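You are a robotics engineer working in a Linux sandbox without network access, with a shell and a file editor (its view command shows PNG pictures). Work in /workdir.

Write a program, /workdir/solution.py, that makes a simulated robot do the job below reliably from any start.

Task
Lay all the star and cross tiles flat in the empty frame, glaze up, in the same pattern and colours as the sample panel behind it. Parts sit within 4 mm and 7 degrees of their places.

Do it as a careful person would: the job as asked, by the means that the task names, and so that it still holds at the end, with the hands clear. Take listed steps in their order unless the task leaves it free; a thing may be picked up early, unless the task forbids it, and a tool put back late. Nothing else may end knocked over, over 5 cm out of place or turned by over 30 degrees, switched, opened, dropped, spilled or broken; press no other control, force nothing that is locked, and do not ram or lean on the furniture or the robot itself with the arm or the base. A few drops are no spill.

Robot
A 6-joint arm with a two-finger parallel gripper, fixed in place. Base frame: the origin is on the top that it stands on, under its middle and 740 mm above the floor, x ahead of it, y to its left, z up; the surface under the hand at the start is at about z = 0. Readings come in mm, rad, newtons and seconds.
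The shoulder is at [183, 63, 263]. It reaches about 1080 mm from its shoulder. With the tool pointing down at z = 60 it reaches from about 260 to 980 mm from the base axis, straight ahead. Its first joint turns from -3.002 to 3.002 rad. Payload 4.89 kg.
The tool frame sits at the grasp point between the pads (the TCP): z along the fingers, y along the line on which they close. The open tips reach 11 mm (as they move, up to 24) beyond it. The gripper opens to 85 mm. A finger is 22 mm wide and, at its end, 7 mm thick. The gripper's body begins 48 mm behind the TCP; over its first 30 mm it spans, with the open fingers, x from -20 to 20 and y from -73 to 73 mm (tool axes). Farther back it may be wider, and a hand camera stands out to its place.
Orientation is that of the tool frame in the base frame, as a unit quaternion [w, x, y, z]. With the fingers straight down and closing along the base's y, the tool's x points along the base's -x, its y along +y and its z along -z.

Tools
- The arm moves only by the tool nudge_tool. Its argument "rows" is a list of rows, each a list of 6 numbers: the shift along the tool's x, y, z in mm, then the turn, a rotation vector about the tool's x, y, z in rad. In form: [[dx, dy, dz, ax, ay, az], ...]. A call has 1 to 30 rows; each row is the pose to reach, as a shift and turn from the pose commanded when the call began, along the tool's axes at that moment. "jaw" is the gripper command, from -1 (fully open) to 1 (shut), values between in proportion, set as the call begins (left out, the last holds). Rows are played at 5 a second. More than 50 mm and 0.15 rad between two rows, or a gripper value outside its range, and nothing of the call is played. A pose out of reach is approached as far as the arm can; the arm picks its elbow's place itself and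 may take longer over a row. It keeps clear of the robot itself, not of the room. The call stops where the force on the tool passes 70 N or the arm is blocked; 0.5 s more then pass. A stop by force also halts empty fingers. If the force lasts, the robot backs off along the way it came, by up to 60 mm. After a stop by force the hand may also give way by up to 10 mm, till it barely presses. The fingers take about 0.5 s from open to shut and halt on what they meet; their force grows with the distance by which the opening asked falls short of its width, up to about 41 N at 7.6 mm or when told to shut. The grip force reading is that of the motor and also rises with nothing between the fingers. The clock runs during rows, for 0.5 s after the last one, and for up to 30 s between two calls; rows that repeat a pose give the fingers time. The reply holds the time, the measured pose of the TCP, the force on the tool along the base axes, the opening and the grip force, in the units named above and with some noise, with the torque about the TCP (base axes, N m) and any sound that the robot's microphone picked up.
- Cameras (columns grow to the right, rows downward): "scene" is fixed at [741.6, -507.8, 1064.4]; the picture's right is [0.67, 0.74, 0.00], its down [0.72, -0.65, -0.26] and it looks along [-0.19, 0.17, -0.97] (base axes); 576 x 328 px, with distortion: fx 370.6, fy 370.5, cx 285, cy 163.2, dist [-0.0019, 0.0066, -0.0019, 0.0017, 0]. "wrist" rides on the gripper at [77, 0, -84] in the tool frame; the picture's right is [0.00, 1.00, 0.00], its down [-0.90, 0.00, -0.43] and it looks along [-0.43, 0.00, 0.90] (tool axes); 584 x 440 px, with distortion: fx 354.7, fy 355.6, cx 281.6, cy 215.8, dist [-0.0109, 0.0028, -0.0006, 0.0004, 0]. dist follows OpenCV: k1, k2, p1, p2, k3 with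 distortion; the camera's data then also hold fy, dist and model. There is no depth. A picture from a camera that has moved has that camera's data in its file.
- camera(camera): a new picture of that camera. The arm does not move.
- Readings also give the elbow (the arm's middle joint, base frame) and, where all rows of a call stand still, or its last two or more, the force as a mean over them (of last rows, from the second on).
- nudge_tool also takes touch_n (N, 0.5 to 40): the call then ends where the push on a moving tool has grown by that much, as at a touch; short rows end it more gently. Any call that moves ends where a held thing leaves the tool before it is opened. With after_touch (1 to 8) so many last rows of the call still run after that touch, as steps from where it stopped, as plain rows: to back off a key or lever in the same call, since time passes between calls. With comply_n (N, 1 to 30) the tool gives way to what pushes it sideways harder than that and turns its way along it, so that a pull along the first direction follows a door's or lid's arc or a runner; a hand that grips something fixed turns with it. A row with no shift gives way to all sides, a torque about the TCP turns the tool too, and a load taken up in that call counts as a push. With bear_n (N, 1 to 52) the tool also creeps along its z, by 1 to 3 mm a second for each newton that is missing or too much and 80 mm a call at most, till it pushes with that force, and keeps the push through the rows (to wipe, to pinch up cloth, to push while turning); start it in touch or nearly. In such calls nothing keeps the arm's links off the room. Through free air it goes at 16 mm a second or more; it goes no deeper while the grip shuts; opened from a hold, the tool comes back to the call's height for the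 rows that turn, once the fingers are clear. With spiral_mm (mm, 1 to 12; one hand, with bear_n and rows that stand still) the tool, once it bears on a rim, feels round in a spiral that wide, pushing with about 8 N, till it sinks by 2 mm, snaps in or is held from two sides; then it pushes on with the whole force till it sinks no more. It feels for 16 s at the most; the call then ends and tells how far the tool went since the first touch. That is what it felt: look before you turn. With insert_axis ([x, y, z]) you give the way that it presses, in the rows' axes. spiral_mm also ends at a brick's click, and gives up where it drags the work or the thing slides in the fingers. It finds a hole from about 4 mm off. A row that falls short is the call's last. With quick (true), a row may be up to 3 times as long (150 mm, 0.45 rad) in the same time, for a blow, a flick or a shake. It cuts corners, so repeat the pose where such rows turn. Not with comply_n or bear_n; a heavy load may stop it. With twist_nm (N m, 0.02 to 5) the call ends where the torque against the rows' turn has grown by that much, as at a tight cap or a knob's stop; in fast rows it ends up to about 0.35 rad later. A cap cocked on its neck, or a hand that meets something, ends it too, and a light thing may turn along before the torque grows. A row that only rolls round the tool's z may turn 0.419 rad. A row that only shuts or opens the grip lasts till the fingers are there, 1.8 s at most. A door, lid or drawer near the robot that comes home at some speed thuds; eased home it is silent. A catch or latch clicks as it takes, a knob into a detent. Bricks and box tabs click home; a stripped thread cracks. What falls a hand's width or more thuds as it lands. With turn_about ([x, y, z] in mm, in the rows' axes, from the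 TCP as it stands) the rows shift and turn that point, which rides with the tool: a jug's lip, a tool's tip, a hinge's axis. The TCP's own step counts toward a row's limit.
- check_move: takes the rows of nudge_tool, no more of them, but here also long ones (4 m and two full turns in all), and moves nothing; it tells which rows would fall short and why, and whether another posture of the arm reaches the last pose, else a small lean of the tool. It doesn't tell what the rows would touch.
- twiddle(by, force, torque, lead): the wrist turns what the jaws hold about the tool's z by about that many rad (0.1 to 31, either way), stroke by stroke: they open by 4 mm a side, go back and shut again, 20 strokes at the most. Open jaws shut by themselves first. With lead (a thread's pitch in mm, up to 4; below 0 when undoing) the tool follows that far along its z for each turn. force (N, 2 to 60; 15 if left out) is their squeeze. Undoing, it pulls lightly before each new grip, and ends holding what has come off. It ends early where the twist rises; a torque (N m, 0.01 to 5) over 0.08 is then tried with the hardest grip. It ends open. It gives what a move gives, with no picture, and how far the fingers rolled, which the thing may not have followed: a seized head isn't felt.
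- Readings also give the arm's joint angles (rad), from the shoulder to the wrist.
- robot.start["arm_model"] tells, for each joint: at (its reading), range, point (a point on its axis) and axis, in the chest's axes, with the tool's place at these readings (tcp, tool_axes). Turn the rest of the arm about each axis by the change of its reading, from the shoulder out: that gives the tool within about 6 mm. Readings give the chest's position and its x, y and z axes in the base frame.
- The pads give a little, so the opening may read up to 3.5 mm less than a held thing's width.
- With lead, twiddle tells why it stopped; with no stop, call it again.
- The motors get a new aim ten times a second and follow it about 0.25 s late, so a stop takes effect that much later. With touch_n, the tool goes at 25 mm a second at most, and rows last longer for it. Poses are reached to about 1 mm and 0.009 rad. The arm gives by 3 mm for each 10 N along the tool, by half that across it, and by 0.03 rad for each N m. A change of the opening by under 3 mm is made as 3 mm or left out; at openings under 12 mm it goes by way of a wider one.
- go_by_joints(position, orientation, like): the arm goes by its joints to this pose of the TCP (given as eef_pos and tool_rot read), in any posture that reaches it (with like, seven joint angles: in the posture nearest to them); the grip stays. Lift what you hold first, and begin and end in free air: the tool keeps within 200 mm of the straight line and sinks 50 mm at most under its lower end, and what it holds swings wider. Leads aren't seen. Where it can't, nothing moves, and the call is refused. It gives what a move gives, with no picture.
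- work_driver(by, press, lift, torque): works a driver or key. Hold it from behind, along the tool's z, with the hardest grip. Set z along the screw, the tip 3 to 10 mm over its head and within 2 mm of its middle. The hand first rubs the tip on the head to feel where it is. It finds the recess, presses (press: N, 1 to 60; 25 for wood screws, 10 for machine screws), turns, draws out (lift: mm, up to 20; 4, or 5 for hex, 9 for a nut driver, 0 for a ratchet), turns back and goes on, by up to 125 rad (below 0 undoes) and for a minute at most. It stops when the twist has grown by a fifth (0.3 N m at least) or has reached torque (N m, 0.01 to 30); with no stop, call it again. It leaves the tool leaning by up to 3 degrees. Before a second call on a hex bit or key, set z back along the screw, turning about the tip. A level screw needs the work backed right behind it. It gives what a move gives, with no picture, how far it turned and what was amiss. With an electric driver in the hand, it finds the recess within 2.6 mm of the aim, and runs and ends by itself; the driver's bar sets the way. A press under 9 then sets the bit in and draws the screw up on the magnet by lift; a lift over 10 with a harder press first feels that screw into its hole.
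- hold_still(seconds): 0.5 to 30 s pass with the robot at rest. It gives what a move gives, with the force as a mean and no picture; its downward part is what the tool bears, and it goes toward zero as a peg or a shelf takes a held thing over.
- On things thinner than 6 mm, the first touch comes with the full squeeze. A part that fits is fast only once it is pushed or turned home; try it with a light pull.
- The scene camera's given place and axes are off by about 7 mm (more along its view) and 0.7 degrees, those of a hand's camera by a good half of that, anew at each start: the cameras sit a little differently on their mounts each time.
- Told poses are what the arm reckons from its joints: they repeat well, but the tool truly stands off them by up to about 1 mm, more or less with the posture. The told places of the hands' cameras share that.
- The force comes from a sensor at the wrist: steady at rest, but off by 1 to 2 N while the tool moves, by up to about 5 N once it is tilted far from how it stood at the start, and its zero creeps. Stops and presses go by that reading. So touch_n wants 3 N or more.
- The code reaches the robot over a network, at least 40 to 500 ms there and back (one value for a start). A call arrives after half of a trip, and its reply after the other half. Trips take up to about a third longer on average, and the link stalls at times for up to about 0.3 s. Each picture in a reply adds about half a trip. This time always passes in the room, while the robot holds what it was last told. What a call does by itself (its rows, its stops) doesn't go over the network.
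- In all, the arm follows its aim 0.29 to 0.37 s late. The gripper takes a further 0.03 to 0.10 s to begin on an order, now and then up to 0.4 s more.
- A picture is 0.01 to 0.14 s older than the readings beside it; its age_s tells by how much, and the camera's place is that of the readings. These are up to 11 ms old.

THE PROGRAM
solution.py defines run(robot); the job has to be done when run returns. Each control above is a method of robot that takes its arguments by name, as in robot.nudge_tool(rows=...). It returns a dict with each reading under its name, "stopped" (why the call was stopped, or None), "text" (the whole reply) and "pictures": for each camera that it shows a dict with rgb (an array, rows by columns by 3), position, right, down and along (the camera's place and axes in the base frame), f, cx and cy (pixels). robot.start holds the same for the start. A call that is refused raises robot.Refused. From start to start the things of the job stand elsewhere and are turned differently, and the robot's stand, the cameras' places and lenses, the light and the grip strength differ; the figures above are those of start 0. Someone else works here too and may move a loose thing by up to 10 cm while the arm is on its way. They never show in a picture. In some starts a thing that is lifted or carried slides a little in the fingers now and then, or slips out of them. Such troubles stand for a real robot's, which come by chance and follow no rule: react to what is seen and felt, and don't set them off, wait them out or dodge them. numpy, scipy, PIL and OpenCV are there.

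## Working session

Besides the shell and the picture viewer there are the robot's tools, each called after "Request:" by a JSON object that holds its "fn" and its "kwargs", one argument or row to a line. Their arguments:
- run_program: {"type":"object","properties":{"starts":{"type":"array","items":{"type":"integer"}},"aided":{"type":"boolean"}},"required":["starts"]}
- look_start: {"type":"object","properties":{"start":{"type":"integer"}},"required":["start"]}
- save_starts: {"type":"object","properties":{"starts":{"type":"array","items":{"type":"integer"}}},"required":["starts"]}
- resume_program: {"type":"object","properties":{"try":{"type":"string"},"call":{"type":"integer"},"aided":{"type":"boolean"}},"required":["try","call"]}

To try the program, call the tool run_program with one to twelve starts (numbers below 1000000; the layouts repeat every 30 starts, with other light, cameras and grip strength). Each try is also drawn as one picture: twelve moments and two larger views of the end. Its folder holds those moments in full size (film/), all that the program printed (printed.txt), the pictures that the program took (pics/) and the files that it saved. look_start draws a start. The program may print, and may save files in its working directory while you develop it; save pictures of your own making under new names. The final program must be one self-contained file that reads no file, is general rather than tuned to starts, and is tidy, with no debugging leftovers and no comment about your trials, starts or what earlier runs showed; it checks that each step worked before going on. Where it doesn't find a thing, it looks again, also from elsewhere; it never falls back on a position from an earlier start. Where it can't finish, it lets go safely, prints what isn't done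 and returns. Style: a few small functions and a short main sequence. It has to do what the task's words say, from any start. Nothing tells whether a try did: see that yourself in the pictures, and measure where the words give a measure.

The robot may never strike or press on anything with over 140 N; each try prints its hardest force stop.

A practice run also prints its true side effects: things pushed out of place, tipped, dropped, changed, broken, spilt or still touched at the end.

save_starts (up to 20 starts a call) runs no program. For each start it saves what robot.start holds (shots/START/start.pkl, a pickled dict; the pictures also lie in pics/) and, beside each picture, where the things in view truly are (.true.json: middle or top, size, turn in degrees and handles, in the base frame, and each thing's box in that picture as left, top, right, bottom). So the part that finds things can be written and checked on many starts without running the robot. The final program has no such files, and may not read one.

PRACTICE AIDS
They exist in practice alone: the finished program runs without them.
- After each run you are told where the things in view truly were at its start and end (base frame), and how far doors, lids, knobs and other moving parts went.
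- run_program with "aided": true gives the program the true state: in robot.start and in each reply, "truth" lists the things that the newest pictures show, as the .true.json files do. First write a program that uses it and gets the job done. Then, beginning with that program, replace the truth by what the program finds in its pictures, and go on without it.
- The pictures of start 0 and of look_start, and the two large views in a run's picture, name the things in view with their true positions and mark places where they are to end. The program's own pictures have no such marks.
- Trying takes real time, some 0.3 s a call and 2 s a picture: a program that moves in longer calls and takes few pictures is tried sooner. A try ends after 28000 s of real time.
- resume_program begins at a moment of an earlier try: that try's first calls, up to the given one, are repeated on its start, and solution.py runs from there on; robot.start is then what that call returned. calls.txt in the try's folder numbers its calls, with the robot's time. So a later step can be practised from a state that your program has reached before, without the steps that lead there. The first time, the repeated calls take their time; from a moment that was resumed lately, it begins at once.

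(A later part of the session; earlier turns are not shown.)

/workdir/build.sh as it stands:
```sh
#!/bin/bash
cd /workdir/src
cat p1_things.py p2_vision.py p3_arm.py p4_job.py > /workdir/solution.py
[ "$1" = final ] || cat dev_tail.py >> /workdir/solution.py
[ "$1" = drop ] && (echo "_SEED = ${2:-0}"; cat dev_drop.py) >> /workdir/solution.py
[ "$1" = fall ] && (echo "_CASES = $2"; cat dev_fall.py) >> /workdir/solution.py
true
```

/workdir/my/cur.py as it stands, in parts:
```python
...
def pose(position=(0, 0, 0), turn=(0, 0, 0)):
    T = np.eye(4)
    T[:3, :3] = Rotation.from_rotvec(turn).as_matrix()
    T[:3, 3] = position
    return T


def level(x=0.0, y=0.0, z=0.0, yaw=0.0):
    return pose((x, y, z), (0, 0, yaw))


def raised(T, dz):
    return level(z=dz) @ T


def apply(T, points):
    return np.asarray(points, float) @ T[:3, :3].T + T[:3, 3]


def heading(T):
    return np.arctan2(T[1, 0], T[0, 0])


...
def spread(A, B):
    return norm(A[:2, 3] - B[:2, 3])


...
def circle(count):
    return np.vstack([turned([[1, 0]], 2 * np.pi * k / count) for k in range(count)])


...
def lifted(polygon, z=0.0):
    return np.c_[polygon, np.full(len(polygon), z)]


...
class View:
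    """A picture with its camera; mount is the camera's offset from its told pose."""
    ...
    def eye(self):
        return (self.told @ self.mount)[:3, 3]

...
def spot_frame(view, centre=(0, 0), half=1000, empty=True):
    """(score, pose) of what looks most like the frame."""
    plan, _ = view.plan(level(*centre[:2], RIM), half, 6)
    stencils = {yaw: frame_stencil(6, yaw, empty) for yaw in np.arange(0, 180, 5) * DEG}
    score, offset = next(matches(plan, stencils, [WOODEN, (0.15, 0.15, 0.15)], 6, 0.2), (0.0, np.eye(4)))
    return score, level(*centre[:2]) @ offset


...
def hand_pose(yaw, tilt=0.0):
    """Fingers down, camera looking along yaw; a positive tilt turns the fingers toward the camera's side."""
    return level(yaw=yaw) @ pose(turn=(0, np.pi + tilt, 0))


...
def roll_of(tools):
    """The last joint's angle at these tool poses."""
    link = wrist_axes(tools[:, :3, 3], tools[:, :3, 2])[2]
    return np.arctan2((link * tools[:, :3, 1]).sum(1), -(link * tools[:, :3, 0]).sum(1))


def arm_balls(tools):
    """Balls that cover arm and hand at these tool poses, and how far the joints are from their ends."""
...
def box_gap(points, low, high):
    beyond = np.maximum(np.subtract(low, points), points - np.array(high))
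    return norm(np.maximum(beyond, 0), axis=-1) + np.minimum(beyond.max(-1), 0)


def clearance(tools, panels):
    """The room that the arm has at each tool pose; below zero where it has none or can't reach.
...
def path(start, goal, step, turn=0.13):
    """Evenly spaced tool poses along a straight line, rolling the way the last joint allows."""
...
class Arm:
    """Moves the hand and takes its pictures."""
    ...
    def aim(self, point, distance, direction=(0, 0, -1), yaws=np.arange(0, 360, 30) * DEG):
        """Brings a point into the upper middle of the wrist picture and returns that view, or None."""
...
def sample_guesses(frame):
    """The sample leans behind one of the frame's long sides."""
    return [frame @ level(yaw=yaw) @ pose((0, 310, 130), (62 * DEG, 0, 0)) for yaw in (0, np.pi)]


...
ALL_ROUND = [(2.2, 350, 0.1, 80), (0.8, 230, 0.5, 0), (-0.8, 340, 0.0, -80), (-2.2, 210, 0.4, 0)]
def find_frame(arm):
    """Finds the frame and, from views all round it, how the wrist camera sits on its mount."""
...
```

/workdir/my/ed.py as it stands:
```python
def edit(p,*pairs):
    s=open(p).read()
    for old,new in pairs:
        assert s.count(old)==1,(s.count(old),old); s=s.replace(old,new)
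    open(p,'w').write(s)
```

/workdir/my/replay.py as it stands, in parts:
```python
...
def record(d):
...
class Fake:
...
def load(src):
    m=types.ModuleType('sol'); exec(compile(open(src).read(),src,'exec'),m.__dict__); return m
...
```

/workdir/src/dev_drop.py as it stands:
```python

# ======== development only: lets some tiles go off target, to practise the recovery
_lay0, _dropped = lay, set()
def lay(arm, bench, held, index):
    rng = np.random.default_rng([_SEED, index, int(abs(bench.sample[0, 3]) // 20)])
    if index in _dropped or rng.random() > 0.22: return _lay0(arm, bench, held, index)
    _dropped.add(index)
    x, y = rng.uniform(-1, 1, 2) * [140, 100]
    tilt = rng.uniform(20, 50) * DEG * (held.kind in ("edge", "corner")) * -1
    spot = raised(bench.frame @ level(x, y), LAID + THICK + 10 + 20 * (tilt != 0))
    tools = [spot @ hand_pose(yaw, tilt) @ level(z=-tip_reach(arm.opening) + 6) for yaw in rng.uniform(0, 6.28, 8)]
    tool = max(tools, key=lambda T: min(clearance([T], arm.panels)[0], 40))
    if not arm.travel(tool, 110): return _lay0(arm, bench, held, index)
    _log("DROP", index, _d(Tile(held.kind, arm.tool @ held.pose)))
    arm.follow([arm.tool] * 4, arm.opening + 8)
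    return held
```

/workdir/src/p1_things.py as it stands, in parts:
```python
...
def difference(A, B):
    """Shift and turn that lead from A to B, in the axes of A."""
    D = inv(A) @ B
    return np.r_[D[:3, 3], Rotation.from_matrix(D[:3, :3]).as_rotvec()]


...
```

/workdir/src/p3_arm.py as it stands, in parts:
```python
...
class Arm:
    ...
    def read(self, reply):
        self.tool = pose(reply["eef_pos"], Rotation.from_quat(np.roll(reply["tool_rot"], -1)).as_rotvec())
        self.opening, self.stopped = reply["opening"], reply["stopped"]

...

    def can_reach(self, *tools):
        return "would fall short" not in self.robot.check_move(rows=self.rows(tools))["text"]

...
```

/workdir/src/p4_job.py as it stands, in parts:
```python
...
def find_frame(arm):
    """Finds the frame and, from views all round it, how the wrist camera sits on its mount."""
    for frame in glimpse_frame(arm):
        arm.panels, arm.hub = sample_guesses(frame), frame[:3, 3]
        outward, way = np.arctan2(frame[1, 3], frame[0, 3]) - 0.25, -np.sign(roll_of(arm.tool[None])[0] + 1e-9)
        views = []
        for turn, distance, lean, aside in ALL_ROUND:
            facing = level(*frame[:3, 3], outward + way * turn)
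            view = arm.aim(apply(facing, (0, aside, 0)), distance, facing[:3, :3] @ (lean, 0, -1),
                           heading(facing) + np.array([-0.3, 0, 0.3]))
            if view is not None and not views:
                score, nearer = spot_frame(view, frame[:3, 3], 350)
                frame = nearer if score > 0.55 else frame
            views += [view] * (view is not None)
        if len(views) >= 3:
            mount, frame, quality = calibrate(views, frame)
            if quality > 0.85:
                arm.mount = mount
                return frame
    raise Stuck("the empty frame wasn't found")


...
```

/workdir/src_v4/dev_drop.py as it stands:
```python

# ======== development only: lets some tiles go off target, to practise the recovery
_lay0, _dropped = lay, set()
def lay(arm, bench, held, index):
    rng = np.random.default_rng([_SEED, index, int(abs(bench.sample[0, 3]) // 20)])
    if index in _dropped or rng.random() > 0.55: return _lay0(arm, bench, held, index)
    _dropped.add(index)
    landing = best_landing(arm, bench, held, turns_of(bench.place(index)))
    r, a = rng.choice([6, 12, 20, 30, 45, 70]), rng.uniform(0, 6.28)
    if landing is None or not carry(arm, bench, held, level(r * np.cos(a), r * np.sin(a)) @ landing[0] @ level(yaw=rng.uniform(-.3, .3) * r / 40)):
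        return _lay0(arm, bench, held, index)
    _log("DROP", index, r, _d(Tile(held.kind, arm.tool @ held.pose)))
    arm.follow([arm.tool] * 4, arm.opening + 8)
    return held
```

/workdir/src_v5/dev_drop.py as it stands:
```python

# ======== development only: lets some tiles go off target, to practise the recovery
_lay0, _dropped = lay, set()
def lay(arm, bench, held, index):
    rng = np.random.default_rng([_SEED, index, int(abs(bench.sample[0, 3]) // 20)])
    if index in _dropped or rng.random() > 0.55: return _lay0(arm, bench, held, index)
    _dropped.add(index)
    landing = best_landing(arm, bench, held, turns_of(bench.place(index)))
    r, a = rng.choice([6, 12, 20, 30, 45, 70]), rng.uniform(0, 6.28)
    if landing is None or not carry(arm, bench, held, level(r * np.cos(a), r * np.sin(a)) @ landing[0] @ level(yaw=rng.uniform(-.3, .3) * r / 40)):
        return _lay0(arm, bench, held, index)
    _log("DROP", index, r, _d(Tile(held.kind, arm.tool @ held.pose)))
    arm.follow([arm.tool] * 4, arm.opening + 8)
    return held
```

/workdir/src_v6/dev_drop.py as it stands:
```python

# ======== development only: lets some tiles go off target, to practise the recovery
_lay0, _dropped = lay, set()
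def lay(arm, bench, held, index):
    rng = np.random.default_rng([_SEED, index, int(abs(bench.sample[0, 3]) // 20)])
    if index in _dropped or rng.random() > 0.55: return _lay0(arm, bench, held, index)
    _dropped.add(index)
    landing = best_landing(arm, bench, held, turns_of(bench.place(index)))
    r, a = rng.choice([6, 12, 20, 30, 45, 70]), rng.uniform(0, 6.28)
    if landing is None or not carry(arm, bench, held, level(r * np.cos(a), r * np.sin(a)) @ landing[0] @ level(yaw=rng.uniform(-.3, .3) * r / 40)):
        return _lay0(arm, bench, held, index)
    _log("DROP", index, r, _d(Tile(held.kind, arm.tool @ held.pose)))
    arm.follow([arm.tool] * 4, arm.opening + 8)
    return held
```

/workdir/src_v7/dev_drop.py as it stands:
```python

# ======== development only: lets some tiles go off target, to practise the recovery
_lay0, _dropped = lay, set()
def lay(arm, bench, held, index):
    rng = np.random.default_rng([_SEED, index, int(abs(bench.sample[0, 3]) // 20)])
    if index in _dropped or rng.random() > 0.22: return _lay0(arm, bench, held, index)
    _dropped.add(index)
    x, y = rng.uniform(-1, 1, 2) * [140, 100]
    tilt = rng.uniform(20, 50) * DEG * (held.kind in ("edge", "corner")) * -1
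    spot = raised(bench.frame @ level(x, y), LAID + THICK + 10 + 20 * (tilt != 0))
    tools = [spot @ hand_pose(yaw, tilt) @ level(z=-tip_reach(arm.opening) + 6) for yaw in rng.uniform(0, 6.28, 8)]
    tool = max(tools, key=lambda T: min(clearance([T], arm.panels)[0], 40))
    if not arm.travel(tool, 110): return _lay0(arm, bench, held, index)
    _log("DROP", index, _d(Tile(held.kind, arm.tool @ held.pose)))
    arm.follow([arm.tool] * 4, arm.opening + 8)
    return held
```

```bash
cd /workdir && cat > my/t53.py <<'E'
"""kinematic test of the opening moves from random start poses"""
import sys,pickle,collections,numpy as np
sys.path.insert(0,'my'); import replay
np.set_printoptions(suppress=True,precision=0,linewidth=220)
m=replay.load('my/cur.py'); part,N=int(sys.argv[1]),int(sys.argv[2]); rng=np.random.default_rng(part)
class A(m.Arm):
    def __init__(s): s.opening=s.asked=85; s.panels=[]; s.hub=None; s.low=99
    def follow(s,tools,opening=None,**k):
        s.tool=tools[-1]; s.low=min(s.low,m.clearance(tools,[s.true]).min()); return True
    def look(s): s.looks+=1; return 1
m.spot_frame=lambda *a:(0.9,S['frame'])
m.calibrate=lambda v,f:(np.eye(4),S['frame'],1)
for k,S in sorted(pickle.load(open('my/layouts.pkl','rb')).items())[part::2]:
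    res=collections.Counter(); bad=[]; fr=S['frame']
    while sum(res.values())<N:
        arm=A(); arm.true=S['sample']; arm.mount=np.eye(4); arm.camera=S['camera']; arm.looks=0
        r,a=rng.uniform(410,670),np.arctan2(fr[1,3],fr[0,3])+rng.uniform(-.85,.85)
        arm.tool=T0=m.level(r*np.cos(a),r*np.sin(a),rng.uniform(240,350))@m.hand_pose(0)
        if k in HY if (HY:=[]) else False: pass
        c0=m.clearance([T0],[arm.true])[0]
        centres,radii,_=m.arm_balls(T0[None])
        if (m.box_gap(m.apply(m.inv(arm.true),centres),(-140,-100,-30),(140,100,0))-radii).min()<15 or abs(a)>2.2: continue
        guess=fr@m.level(*rng.normal(0,9,2),0,rng.normal(0,.035))
        m.glimpse_frame=lambda arm:iter([guess])
        try: m.find_frame(arm); why=f'ok{arm.looks}'
        except m.Stuck: why='stuck'
        if why!='stuck':
            g=min(m.sample_guesses(fr),key=lambda g:m.spread(g,arm.true))
            if not arm.aim(g[:3,3],340,g[:3,:3]@[0,-.2,-1],m.heading(g)+np.array([60,75,90,105,120])*m.DEG): why='nosample'
        if why[:2]=='ok' and arm.low<min(c0,5)-6: why='tight'
        res[why]+=1
        if why[:2]!='ok': bad.append(f"{why}:{m.apply(m.inv(fr),T0[:3,3])}c{c0:.0f}/{arm.low:.0f}")
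    print(k,dict(res),' '.join(bad[:5]),flush=True)
E
./build.sh final; cp solution.py my/cur.py; python - <<'E'
import sys,glob,pickle,numpy as np
for f in sorted(glob.glob('/workdir/shots/1[23]?/start.pkl')):
    d=pickle.load(open(f,'rb')); print(f.split('/')[3],d['eef_pos'],d['tool_rot'],d['joint angles'])
E
(OMP_NUM_THREADS=1 python my/t53.py 0 40 > my/o0.txt & OMP_NUM_THREADS=1 python my/t53.py 1 40 > my/o1.txt; wait); cat my/o0.txt my/o1.txt
```

```text
120 [467.9, -264.6, 284.3] [-0.001, 0.0, 1.0, 0.0] [-0.855, 0.024, 0.0, 1.97, 1.995, 1.571, -0.853]
121 [569.0, -16.9, 344.4] [0.0, 0.001, 1.0, 0.0] [-0.3, 0.03, 0.0, 1.803, 1.833, 1.571, -0.298]
122 [396.0, -396.1, 341.8] [0.0, 0.0, 1.0, 0.0] [-1.127, 0.056, 0.0, 1.782, 1.838, 1.571, -1.127]
123 [588.9, 257.7, 282.9] [0.0, 0.0, 1.0, 0.0] [0.223, 0.262, 0.0, 1.698, 1.96, 1.571, 0.223]
124 [460.7, -168.7, 305.0] [0.0, 0.0, 1.0, 0.0] [-0.712, -0.126, 0.0, 2.056, 1.929, 1.571, -0.712]
125 [444.7, 411.2, 309.0] [0.0, 0.001, 1.0, 0.0] [0.579, 0.183, 0.0, 1.726, 1.909, 1.571, 0.579]
126 [521.5, 365.2, 333.6] [-0.001, 0.0, 1.0, 0.0] [0.44, 0.225, 0.0, 1.607, 1.831, 1.571, 0.44]
127 [284.8, -416.7, 337.0] [0.0, 0.0, 1.0, 0.001] [-1.363, -0.052, 0.0, 1.902, 1.848, 1.571, -1.365]
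128 [614.8, -42.4, 337.3] [-0.001, -0.001, 1.0, 0.001] [-0.319, 0.148, 0.0, 1.691, 1.836, 1.569, -0.321]
129 [-258.5, 478.6, 273.5] [0.0, 0.0, 1.0, 0.001] [1.923, 0.241, 0.0, 1.752, 1.995, 1.571, 1.923]
130 [481.9, 65.6, 284.2] [-0.001, -0.001, 1.0, 0.0] [-0.166, -0.126, 0.0, 2.112, 1.986, 1.571, -0.168]
131 [508.0, 38.8, 296.9] [0.0, 0.0, 1.0, 0.0] [-0.216, -0.079, 0.0, 2.037, 1.957, 1.571, -0.216]
132 [362.0, 440.7, 268.4] [-0.001, 0.001, 1.0, 0.001] [0.716, 0.154, 0.0, 1.873, 2.025, 1.569, 0.717]
133 [-131.0, 492.6, 342.3] [-0.001, 0.0, 1.0, 0.0] [1.684, 0.077, 0.0, 1.758, 1.834, 1.569, 1.684]
134 [444.8, 309.8, 250.4] [0.0, 0.0, 1.0, 0.001] [0.403, 0.082, 0.0, 2.007, 2.089, 1.569, 0.401]
135 [450.7, 236.8, 339.8] [-0.001, 0.001, 1.0, 0.001] [0.246, -0.096, 0.0, 1.937, 1.84, 1.569, 0.248]
136 [476.4, 72.3, 256.5] [0.0, 0.0, 1.0, 0.0] [-0.152, -0.103, 0.0, 2.171, 2.068, 1.571, -0.15]
137 [341.2, -403.6, 337.8] [0.0, 0.0, 1.0, 0.0] [-1.239, -0.009, 0.0, 1.857, 1.848, 1.571, -1.237]
138 [377.1, 296.8, 315.2] [-0.001, 0.0, 1.0, 0.0] [0.438, -0.136, 0.0, 2.035, 1.899, 1.571, 0.44]
139 [344.5, -479.8, 298.2] [-0.001, 0.0, 1.0, 0.0] [-1.278, 0.18, 0.0, 1.759, 1.939, 1.573, -1.278]
0 {'ok4': 40} 
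2 {'ok4': 39, 'ok3': 1} 
4 {'ok4': 40} 
6 {'ok4': 40} 
8 {'ok4': 40} 
10 {'ok4': 40} 
12 {'ok4': 40} 
14 {'ok4': 40} 
16 {'ok4': 40} 
18 {'ok4': 40} 
1 {'ok4': 40} 
3 {'ok4': 40} 
5 {'ok4': 40} 
7 {'ok4': 40} 
9 {'ok4': 40} 
11 {'ok4': 40} 
13 {'ok4': 40} 
15 {'ok4': 40} 
17 {'ok4': 39, 'ok3': 1} 
19 {'ok4': 37, 'stuck': 3} stuck:[ -29. -414.  284.]c-74/99 stuck:[  11. -423.  267.]c-81/99 stuck:[   2. -432.  301.]c-79/99
```

```bash
cd /workdir && cat > my/t51.py <<'E'
import sys,glob,json,cv2,numpy as np
sys.path.insert(0,'my'); import replay
np.set_printoptions(suppress=True,precision=0,linewidth=220)
m=replay.load('my/cur.py')
start,calls=replay.record('runs/031_start94')
fake=replay.Fake('runs/031_start94'); arm=m.Arm(fake)
s,frame=m.spot_frame(m.View(start['pictures']['scene']))
arm.panels,arm.hub=m.sample_guesses(frame),frame[:3,3]
cl=m.clearance
def c2(t,p):
    r=cl(t,p)
    if len(t)!=84: print(len(t),r[:14])
    return r
m.clearance=c2
outward=np.arctan2(frame[1, 3], frame[0, 3]) - 0.25
way=-np.sign(m.roll_of(arm.tool[None])[0] + 1e-9)
turn, distance, lean, aside=m.ALL_ROUND[0]
facing = m.level(*frame[:3, 3], outward + way * turn)
try: arm.aim(m.apply(facing, (0, aside, 0)), distance, facing[:3, :3] @ (lean, 0, -1), m.heading(facing) + np.array([-0.3, 0, 0.3]))
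except BaseException as e: print('moved',e)
E
python my/t51.py | head -30
```

```text
21 [-16.  96. 100. 100.  97.  70.  15.  44.  99.  99. 101.  92.  65.  16.]
2 [-29.  91.]
21 [-34. -40. -45. -49. -52. -54. -55. -53. -49. -42. -33. -22.  -8.   8.]
32 [-36. -40. -40. -35. -26. -12.   6.  26.  44.  58.  73.  75.  77.  79.]
24 [-32. -35. -38. -40. -41. -41. -39. -37. -33. -28. -22. -14.  -6.   4.]
21 [-34. -40. -45. -49. -52. -54. -55. -53. -49. -42. -33. -22.  -8.   8.]
32 [-36. -40. -40. -35. -26. -12.   6.  26.  44.  58.  73.  75.  77.  79.]
24 [-32. -35. -38. -40. -41. -41. -39. -37. -33. -28. -22. -14.  -6.   4.]
23 [-29. -34. -40. -45. -50. -53. -55. -56. -54. -51. -45. -36. -25. -12.]
34 [-29. -36. -41. -41. -37. -28. -15.   2.  23.  42.  56.  70.  72.  74.]
26 [-29. -32. -36. -38. -40. -41. -41. -40. -38. -35. -30. -24. -17.  -8.]
21 [-34. -40. -45. -49. -52. -54. -55. -53. -49. -42. -33. -22.  -8.   8.]
32 [-36. -40. -40. -35. -26. -12.   6.  26.  44.  58.  73.  75.  77.  79.]
24 [-32. -35. -38. -40. -41. -41. -39. -37. -33. -28. -22. -14.  -6.   4.]
2 [-29. 101.]
23 [-33. -37. -40. -43. -45. -45. -45. -43. -39. -34. -28. -20. -10.   1.]
34 [-36. -40. -40. -36. -26. -13.   5.  25.  43.  58.  72.  73.  75.  76.]
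25 [-32. -35. -38. -39. -41. -41. -40. -39. -36. -33. -28. -22. -15.  -8.]
23 [-33. -37. -40. -43. -45. -45. -45. -43. -39. -34. -28. -20. -10.   1.]
34 [-36. -40. -40. -36. -26. -13.   5.  25.  43.  58.  72.  73.  75.  76.]
25 [-32. -35. -38. -39. -41. -41. -40. -39. -36. -33. -28. -22. -15.  -8.]
25 [-29. -33. -37. -40. -43. -45. -46. -45. -44. -40. -36. -29. -22. -12.]
36 [-29. -36. -41. -41. -37. -28. -15.   2.  23.  42.  56.  70.  72.  73.]
27 [-29. -32. -35. -38. -40. -41. -41. -41. -40. -37. -34. -29. -24. -17.]
23 [-33. -37. -40. -43. -45. -45. -45. -43. -39. -34. -28. -20. -10.   1.]
34 [-36. -40. -40. -36. -26. -13.   5.  25.  43.  58.  72.  73.  75.  76.]
25 [-32. -35. -38. -39. -41. -41. -40. -39. -36. -33. -28. -22. -15.  -8.]
2 [-29.  65.]
21 [-36. -43. -51. -58. -65. -70. -72. -72. -69. -63. -53. -39. -21.   1.]
32 [-36. -40. -39. -33. -23.  -8.  11.  32.  47.  62.  77.  80.  82.  85.]
```

```bash
cd /workdir && python - <<'E'
import sys; sys.path.insert(0,'my'); from ed import edit
edit('src/p3_arm.py',('''    def can_reach(self, *tools):''','''    def back_out(self, height):
        """From a tight spot, rises to a height and shifts the hand, unturned, to where the arm has more room."""
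        top = raised(self.tool, max(0, height - self.tool[2, 3]))
        room = clearance([self.tool, top], self.panels).min()
        ways = [path(top, pose(shift) @ top, 25) for shift in lifted(130 * circle(12))]
        ways = [way for way in ways if clearance(way, self.panels).min() > room - 2]
        if room < 35 and ways:
            self.follow([top] + max(ways, key=lambda way: clearance(way, self.panels).sum()))

    def can_reach(self, *tools):'''))
edit('src/p4_job.py',('''        arm.panels, arm.hub = sample_guesses(frame), frame[:3, 3]
''','''        arm.panels, arm.hub = sample_guesses(frame), frame[:3, 3]
        arm.back_out(330)
'''))
E
./build.sh final; cp solution.py my/cur.py; python my/lint.py
sed -i 's/rng.normal(0,9,2),0,rng.normal(0,.035)/rng.normal(0,12,2),0,rng.normal(0,.05)/; s/rng.uniform(-.85,.85)/rng.choice([-1,1])*rng.uniform(.45,.95)/' my/t53.py
(OMP_NUM_THREADS=1 python my/t53.py 0 60 > my/o0.txt & OMP_NUM_THREADS=1 python my/t53.py 1 60 > my/o1.txt; wait); cat my/o0.txt my/o1.txt
```

```text
long matches 28
1665 lines
0 {'ok4': 60} 
2 {'ok4': 49, 'stuck': 7, 'ok3': 1, 'tight': 3} stuck:[ -53. -437.  333.]c-79/-79 stuck:[   5. -517.  283.]c-70/-83 stuck:[   2. -480.  264.]c-79/-77 tight:[  27. -524.  288.]c-70/-90 tight:[ -36. -407.  256.]c-89/-98
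4 {'ok4': 60} 
6 {'ok4': 57, 'tight': 3} tight:[-336.  188.  264.]c25/-3 tight:[-423.  222.  248.]c9/-26 tight:[-391.  203.  277.]c-5/-26
8 {'ok4': 60} 
10 {'ok4': 60} 
12 {'ok4': 60} 
14 {'ok4': 60} 
16 {'ok4': 60} 
18 {'ok4': 57, 'tight': 3} tight:[-424.  168.  301.]c9/-1 tight:[-342.  118.  285.]c13/-5 tight:[-305.   83.  241.]c34/-7
1 {'ok4': 60} 
3 {'ok4': 60} 
5 {'ok4': 59, 'tight': 1} tight:[-317.   93.  277.]c20/-1
7 {'ok4': 58, 'ok3': 1, 'stuck': 1} stuck:[-135.  447.  257.]c3/3
9 {'ok4': 58, 'tight': 2} tight:[-413.  133.  260.]c8/-21 tight:[-363.  111.  249.]c22/-14
11 {'ok4': 60} 
13 {'ok4': 59, 'tight': 1} tight:[-310.   94.  295.]c7/-5
15 {'ok4': 60} 
17 {'ok4': 60} 
19 {'ok4': 53, 'stuck': 6, 'tight': 1} stuck:[  57. -521.  246.]c-72/-79 stuck:[  -6. -388.  261.]c-86/-88 stuck:[ -39. -369.  273.]c-82/99 tight:[ -30. -335.  275.]c-89/-96 stuck:[  47. -448.  343.]c-86/-86
```

```bash
cd /workdir && cat > my/t54.py <<'E'
import sys; sys.argv=['',1,0]
src=open('my/t53.py').read(); exec(src[:src.index('for k,S in')])
S=pickle.load(open('my/layouts.pkl','rb'))[7]; fr=S['frame']
for n in range(60):
    arm=A(); arm.true=S['sample']; arm.mount=np.eye(4); arm.camera=S['camera']; arm.looks=0
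    arm.tool=T0=m.level(*m.apply(fr,[-135,447,257]))@m.hand_pose(0)
    guess=fr@m.level(*rng.normal(0,12,2),0,rng.normal(0,.05))
    m.glimpse_frame=lambda arm:iter([guess])
    try: m.find_frame(arm)
    except m.Stuck:
        print(m.difference(fr,guess)*[1,1,1,57,57,57],T0[:3,3],arm.tool[:3,3],m.clearance([T0,arm.tool],arm.panels),arm.looks)
E
python my/t54.py
```

```text
[ 25. -13.   0.   0.   0.  -1.] [368. 192. 257.] [ 555. -259.  114.] [-32.  98.] 1
[ -6. -20.   0.   0.   0.   0.] [368. 192. 257.] [481. 127. 330.] [-43.  -2.] 0
[  1. -15.   0.   0.   0.  -2.] [368. 192. 257.] [433.  79. 330.] [-32.   8.] 0
[ -0. -15.   0.   0.   0.  -1.] [368. 192. 257.] [433.  79. 330.] [-35.  -2.] 0
[-1. -5.  0.  0.  0.  2.] [368. 192. 257.] [ 528. -252.  114.] [-32.  98.] 1
[-6. -4.  0.  0.  0.  2.] [368. 192. 257.] [ 523. -251.  114.] [-29.  98.] 1
[-8.  3.  0.  0.  0.  2.] [368. 192. 257.] [ 521. -244.  114.] [-23.  98.] 1
```

```bash
cd /workdir && python - <<'E'
import sys; sys.path.insert(0,'my'); from ed import edit
edit('src/p3_arm.py',('''        ways = [path(top, pose(shift) @ top, 25) for shift in lifted(130 * circle(12))]
        ways = [way for way in ways if clearance(way, self.panels).min() > room - 2]
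        if room < 35 and ways:
''','''        ways = [path(top, pose(shift) @ top, 25) for shift in lifted(220 * circle(18))]
        ways = [way for way in ways if clearance(way, self.panels).min() > room - 2]
        if room < 35 and ways:
'''))
E
./build.sh final; cp solution.py my/cur.py; python my/t54.py
(OMP_NUM_THREADS=1 python my/t53.py 0 80 > my/o0.txt & OMP_NUM_THREADS=1 python my/t53.py 1 80 > my/o1.txt; wait); cat my/o0.txt my/o1.txt
```

```text
0 {'ok4': 80} 
2 {'stuck': 9, 'ok4': 66, 'tight': 5} stuck:[  37. -462.  293.]c-88/-92 tight:[  52. -520.  296.]c-78/-92 stuck:[  65. -510.  255.]c-79/-83 tight:[ -31. -519.  334.]c-84/-93 tight:[ -23. -522.  242.]c-82/-89
4 {'ok4': 80} 
6 {'ok4': 80} 
8 {'ok4': 80} 
10 {'ok4': 80} 
12 {'ok4': 80} 
14 {'ok4': 79, 'tight': 1} tight:[-291.  114.  241.]c30/-1
16 {'ok4': 80} 
18 {'ok4': 78, 'tight': 2} tight:[-440.  149.  300.]c-14/-24 tight:[-432.  138.  288.]c-16/-32
1 {'ok4': 80} 
3 {'ok4': 80} 
5 {'ok4': 77, 'tight': 3} tight:[-457.  139.  257.]c-4/-34 tight:[-395.  137.  256.]c21/-10 tight:[-301.   74.  241.]c37/-4
7 {'ok4': 80} 
9 {'ok4': 79, 'tight': 1} tight:[-424.  139.  285.]c-3/-20
11 {'ok4': 80} 
13 {'ok4': 79, 'tight': 1} tight:[-385.  152.  305.]c2/-7
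15 {'ok4': 80} 
17 {'ok4': 80} 
19 {'ok4': 64, 'stuck': 12, 'tight': 3, 'ok3': 1} stuck:[  90. -459.  315.]c-91/-92 stuck:[  58. -440.  284.]c-83/-89 stuck:[  26. -425.  334.]c-83/99 tight:[  67. -493.  283.]c-76/-92 stuck:[ -63. -365.  279.]c-83/99
```

```bash
cd /workdir && cp -r src src_v8 && ./build.sh
```

```text
(no output)
```

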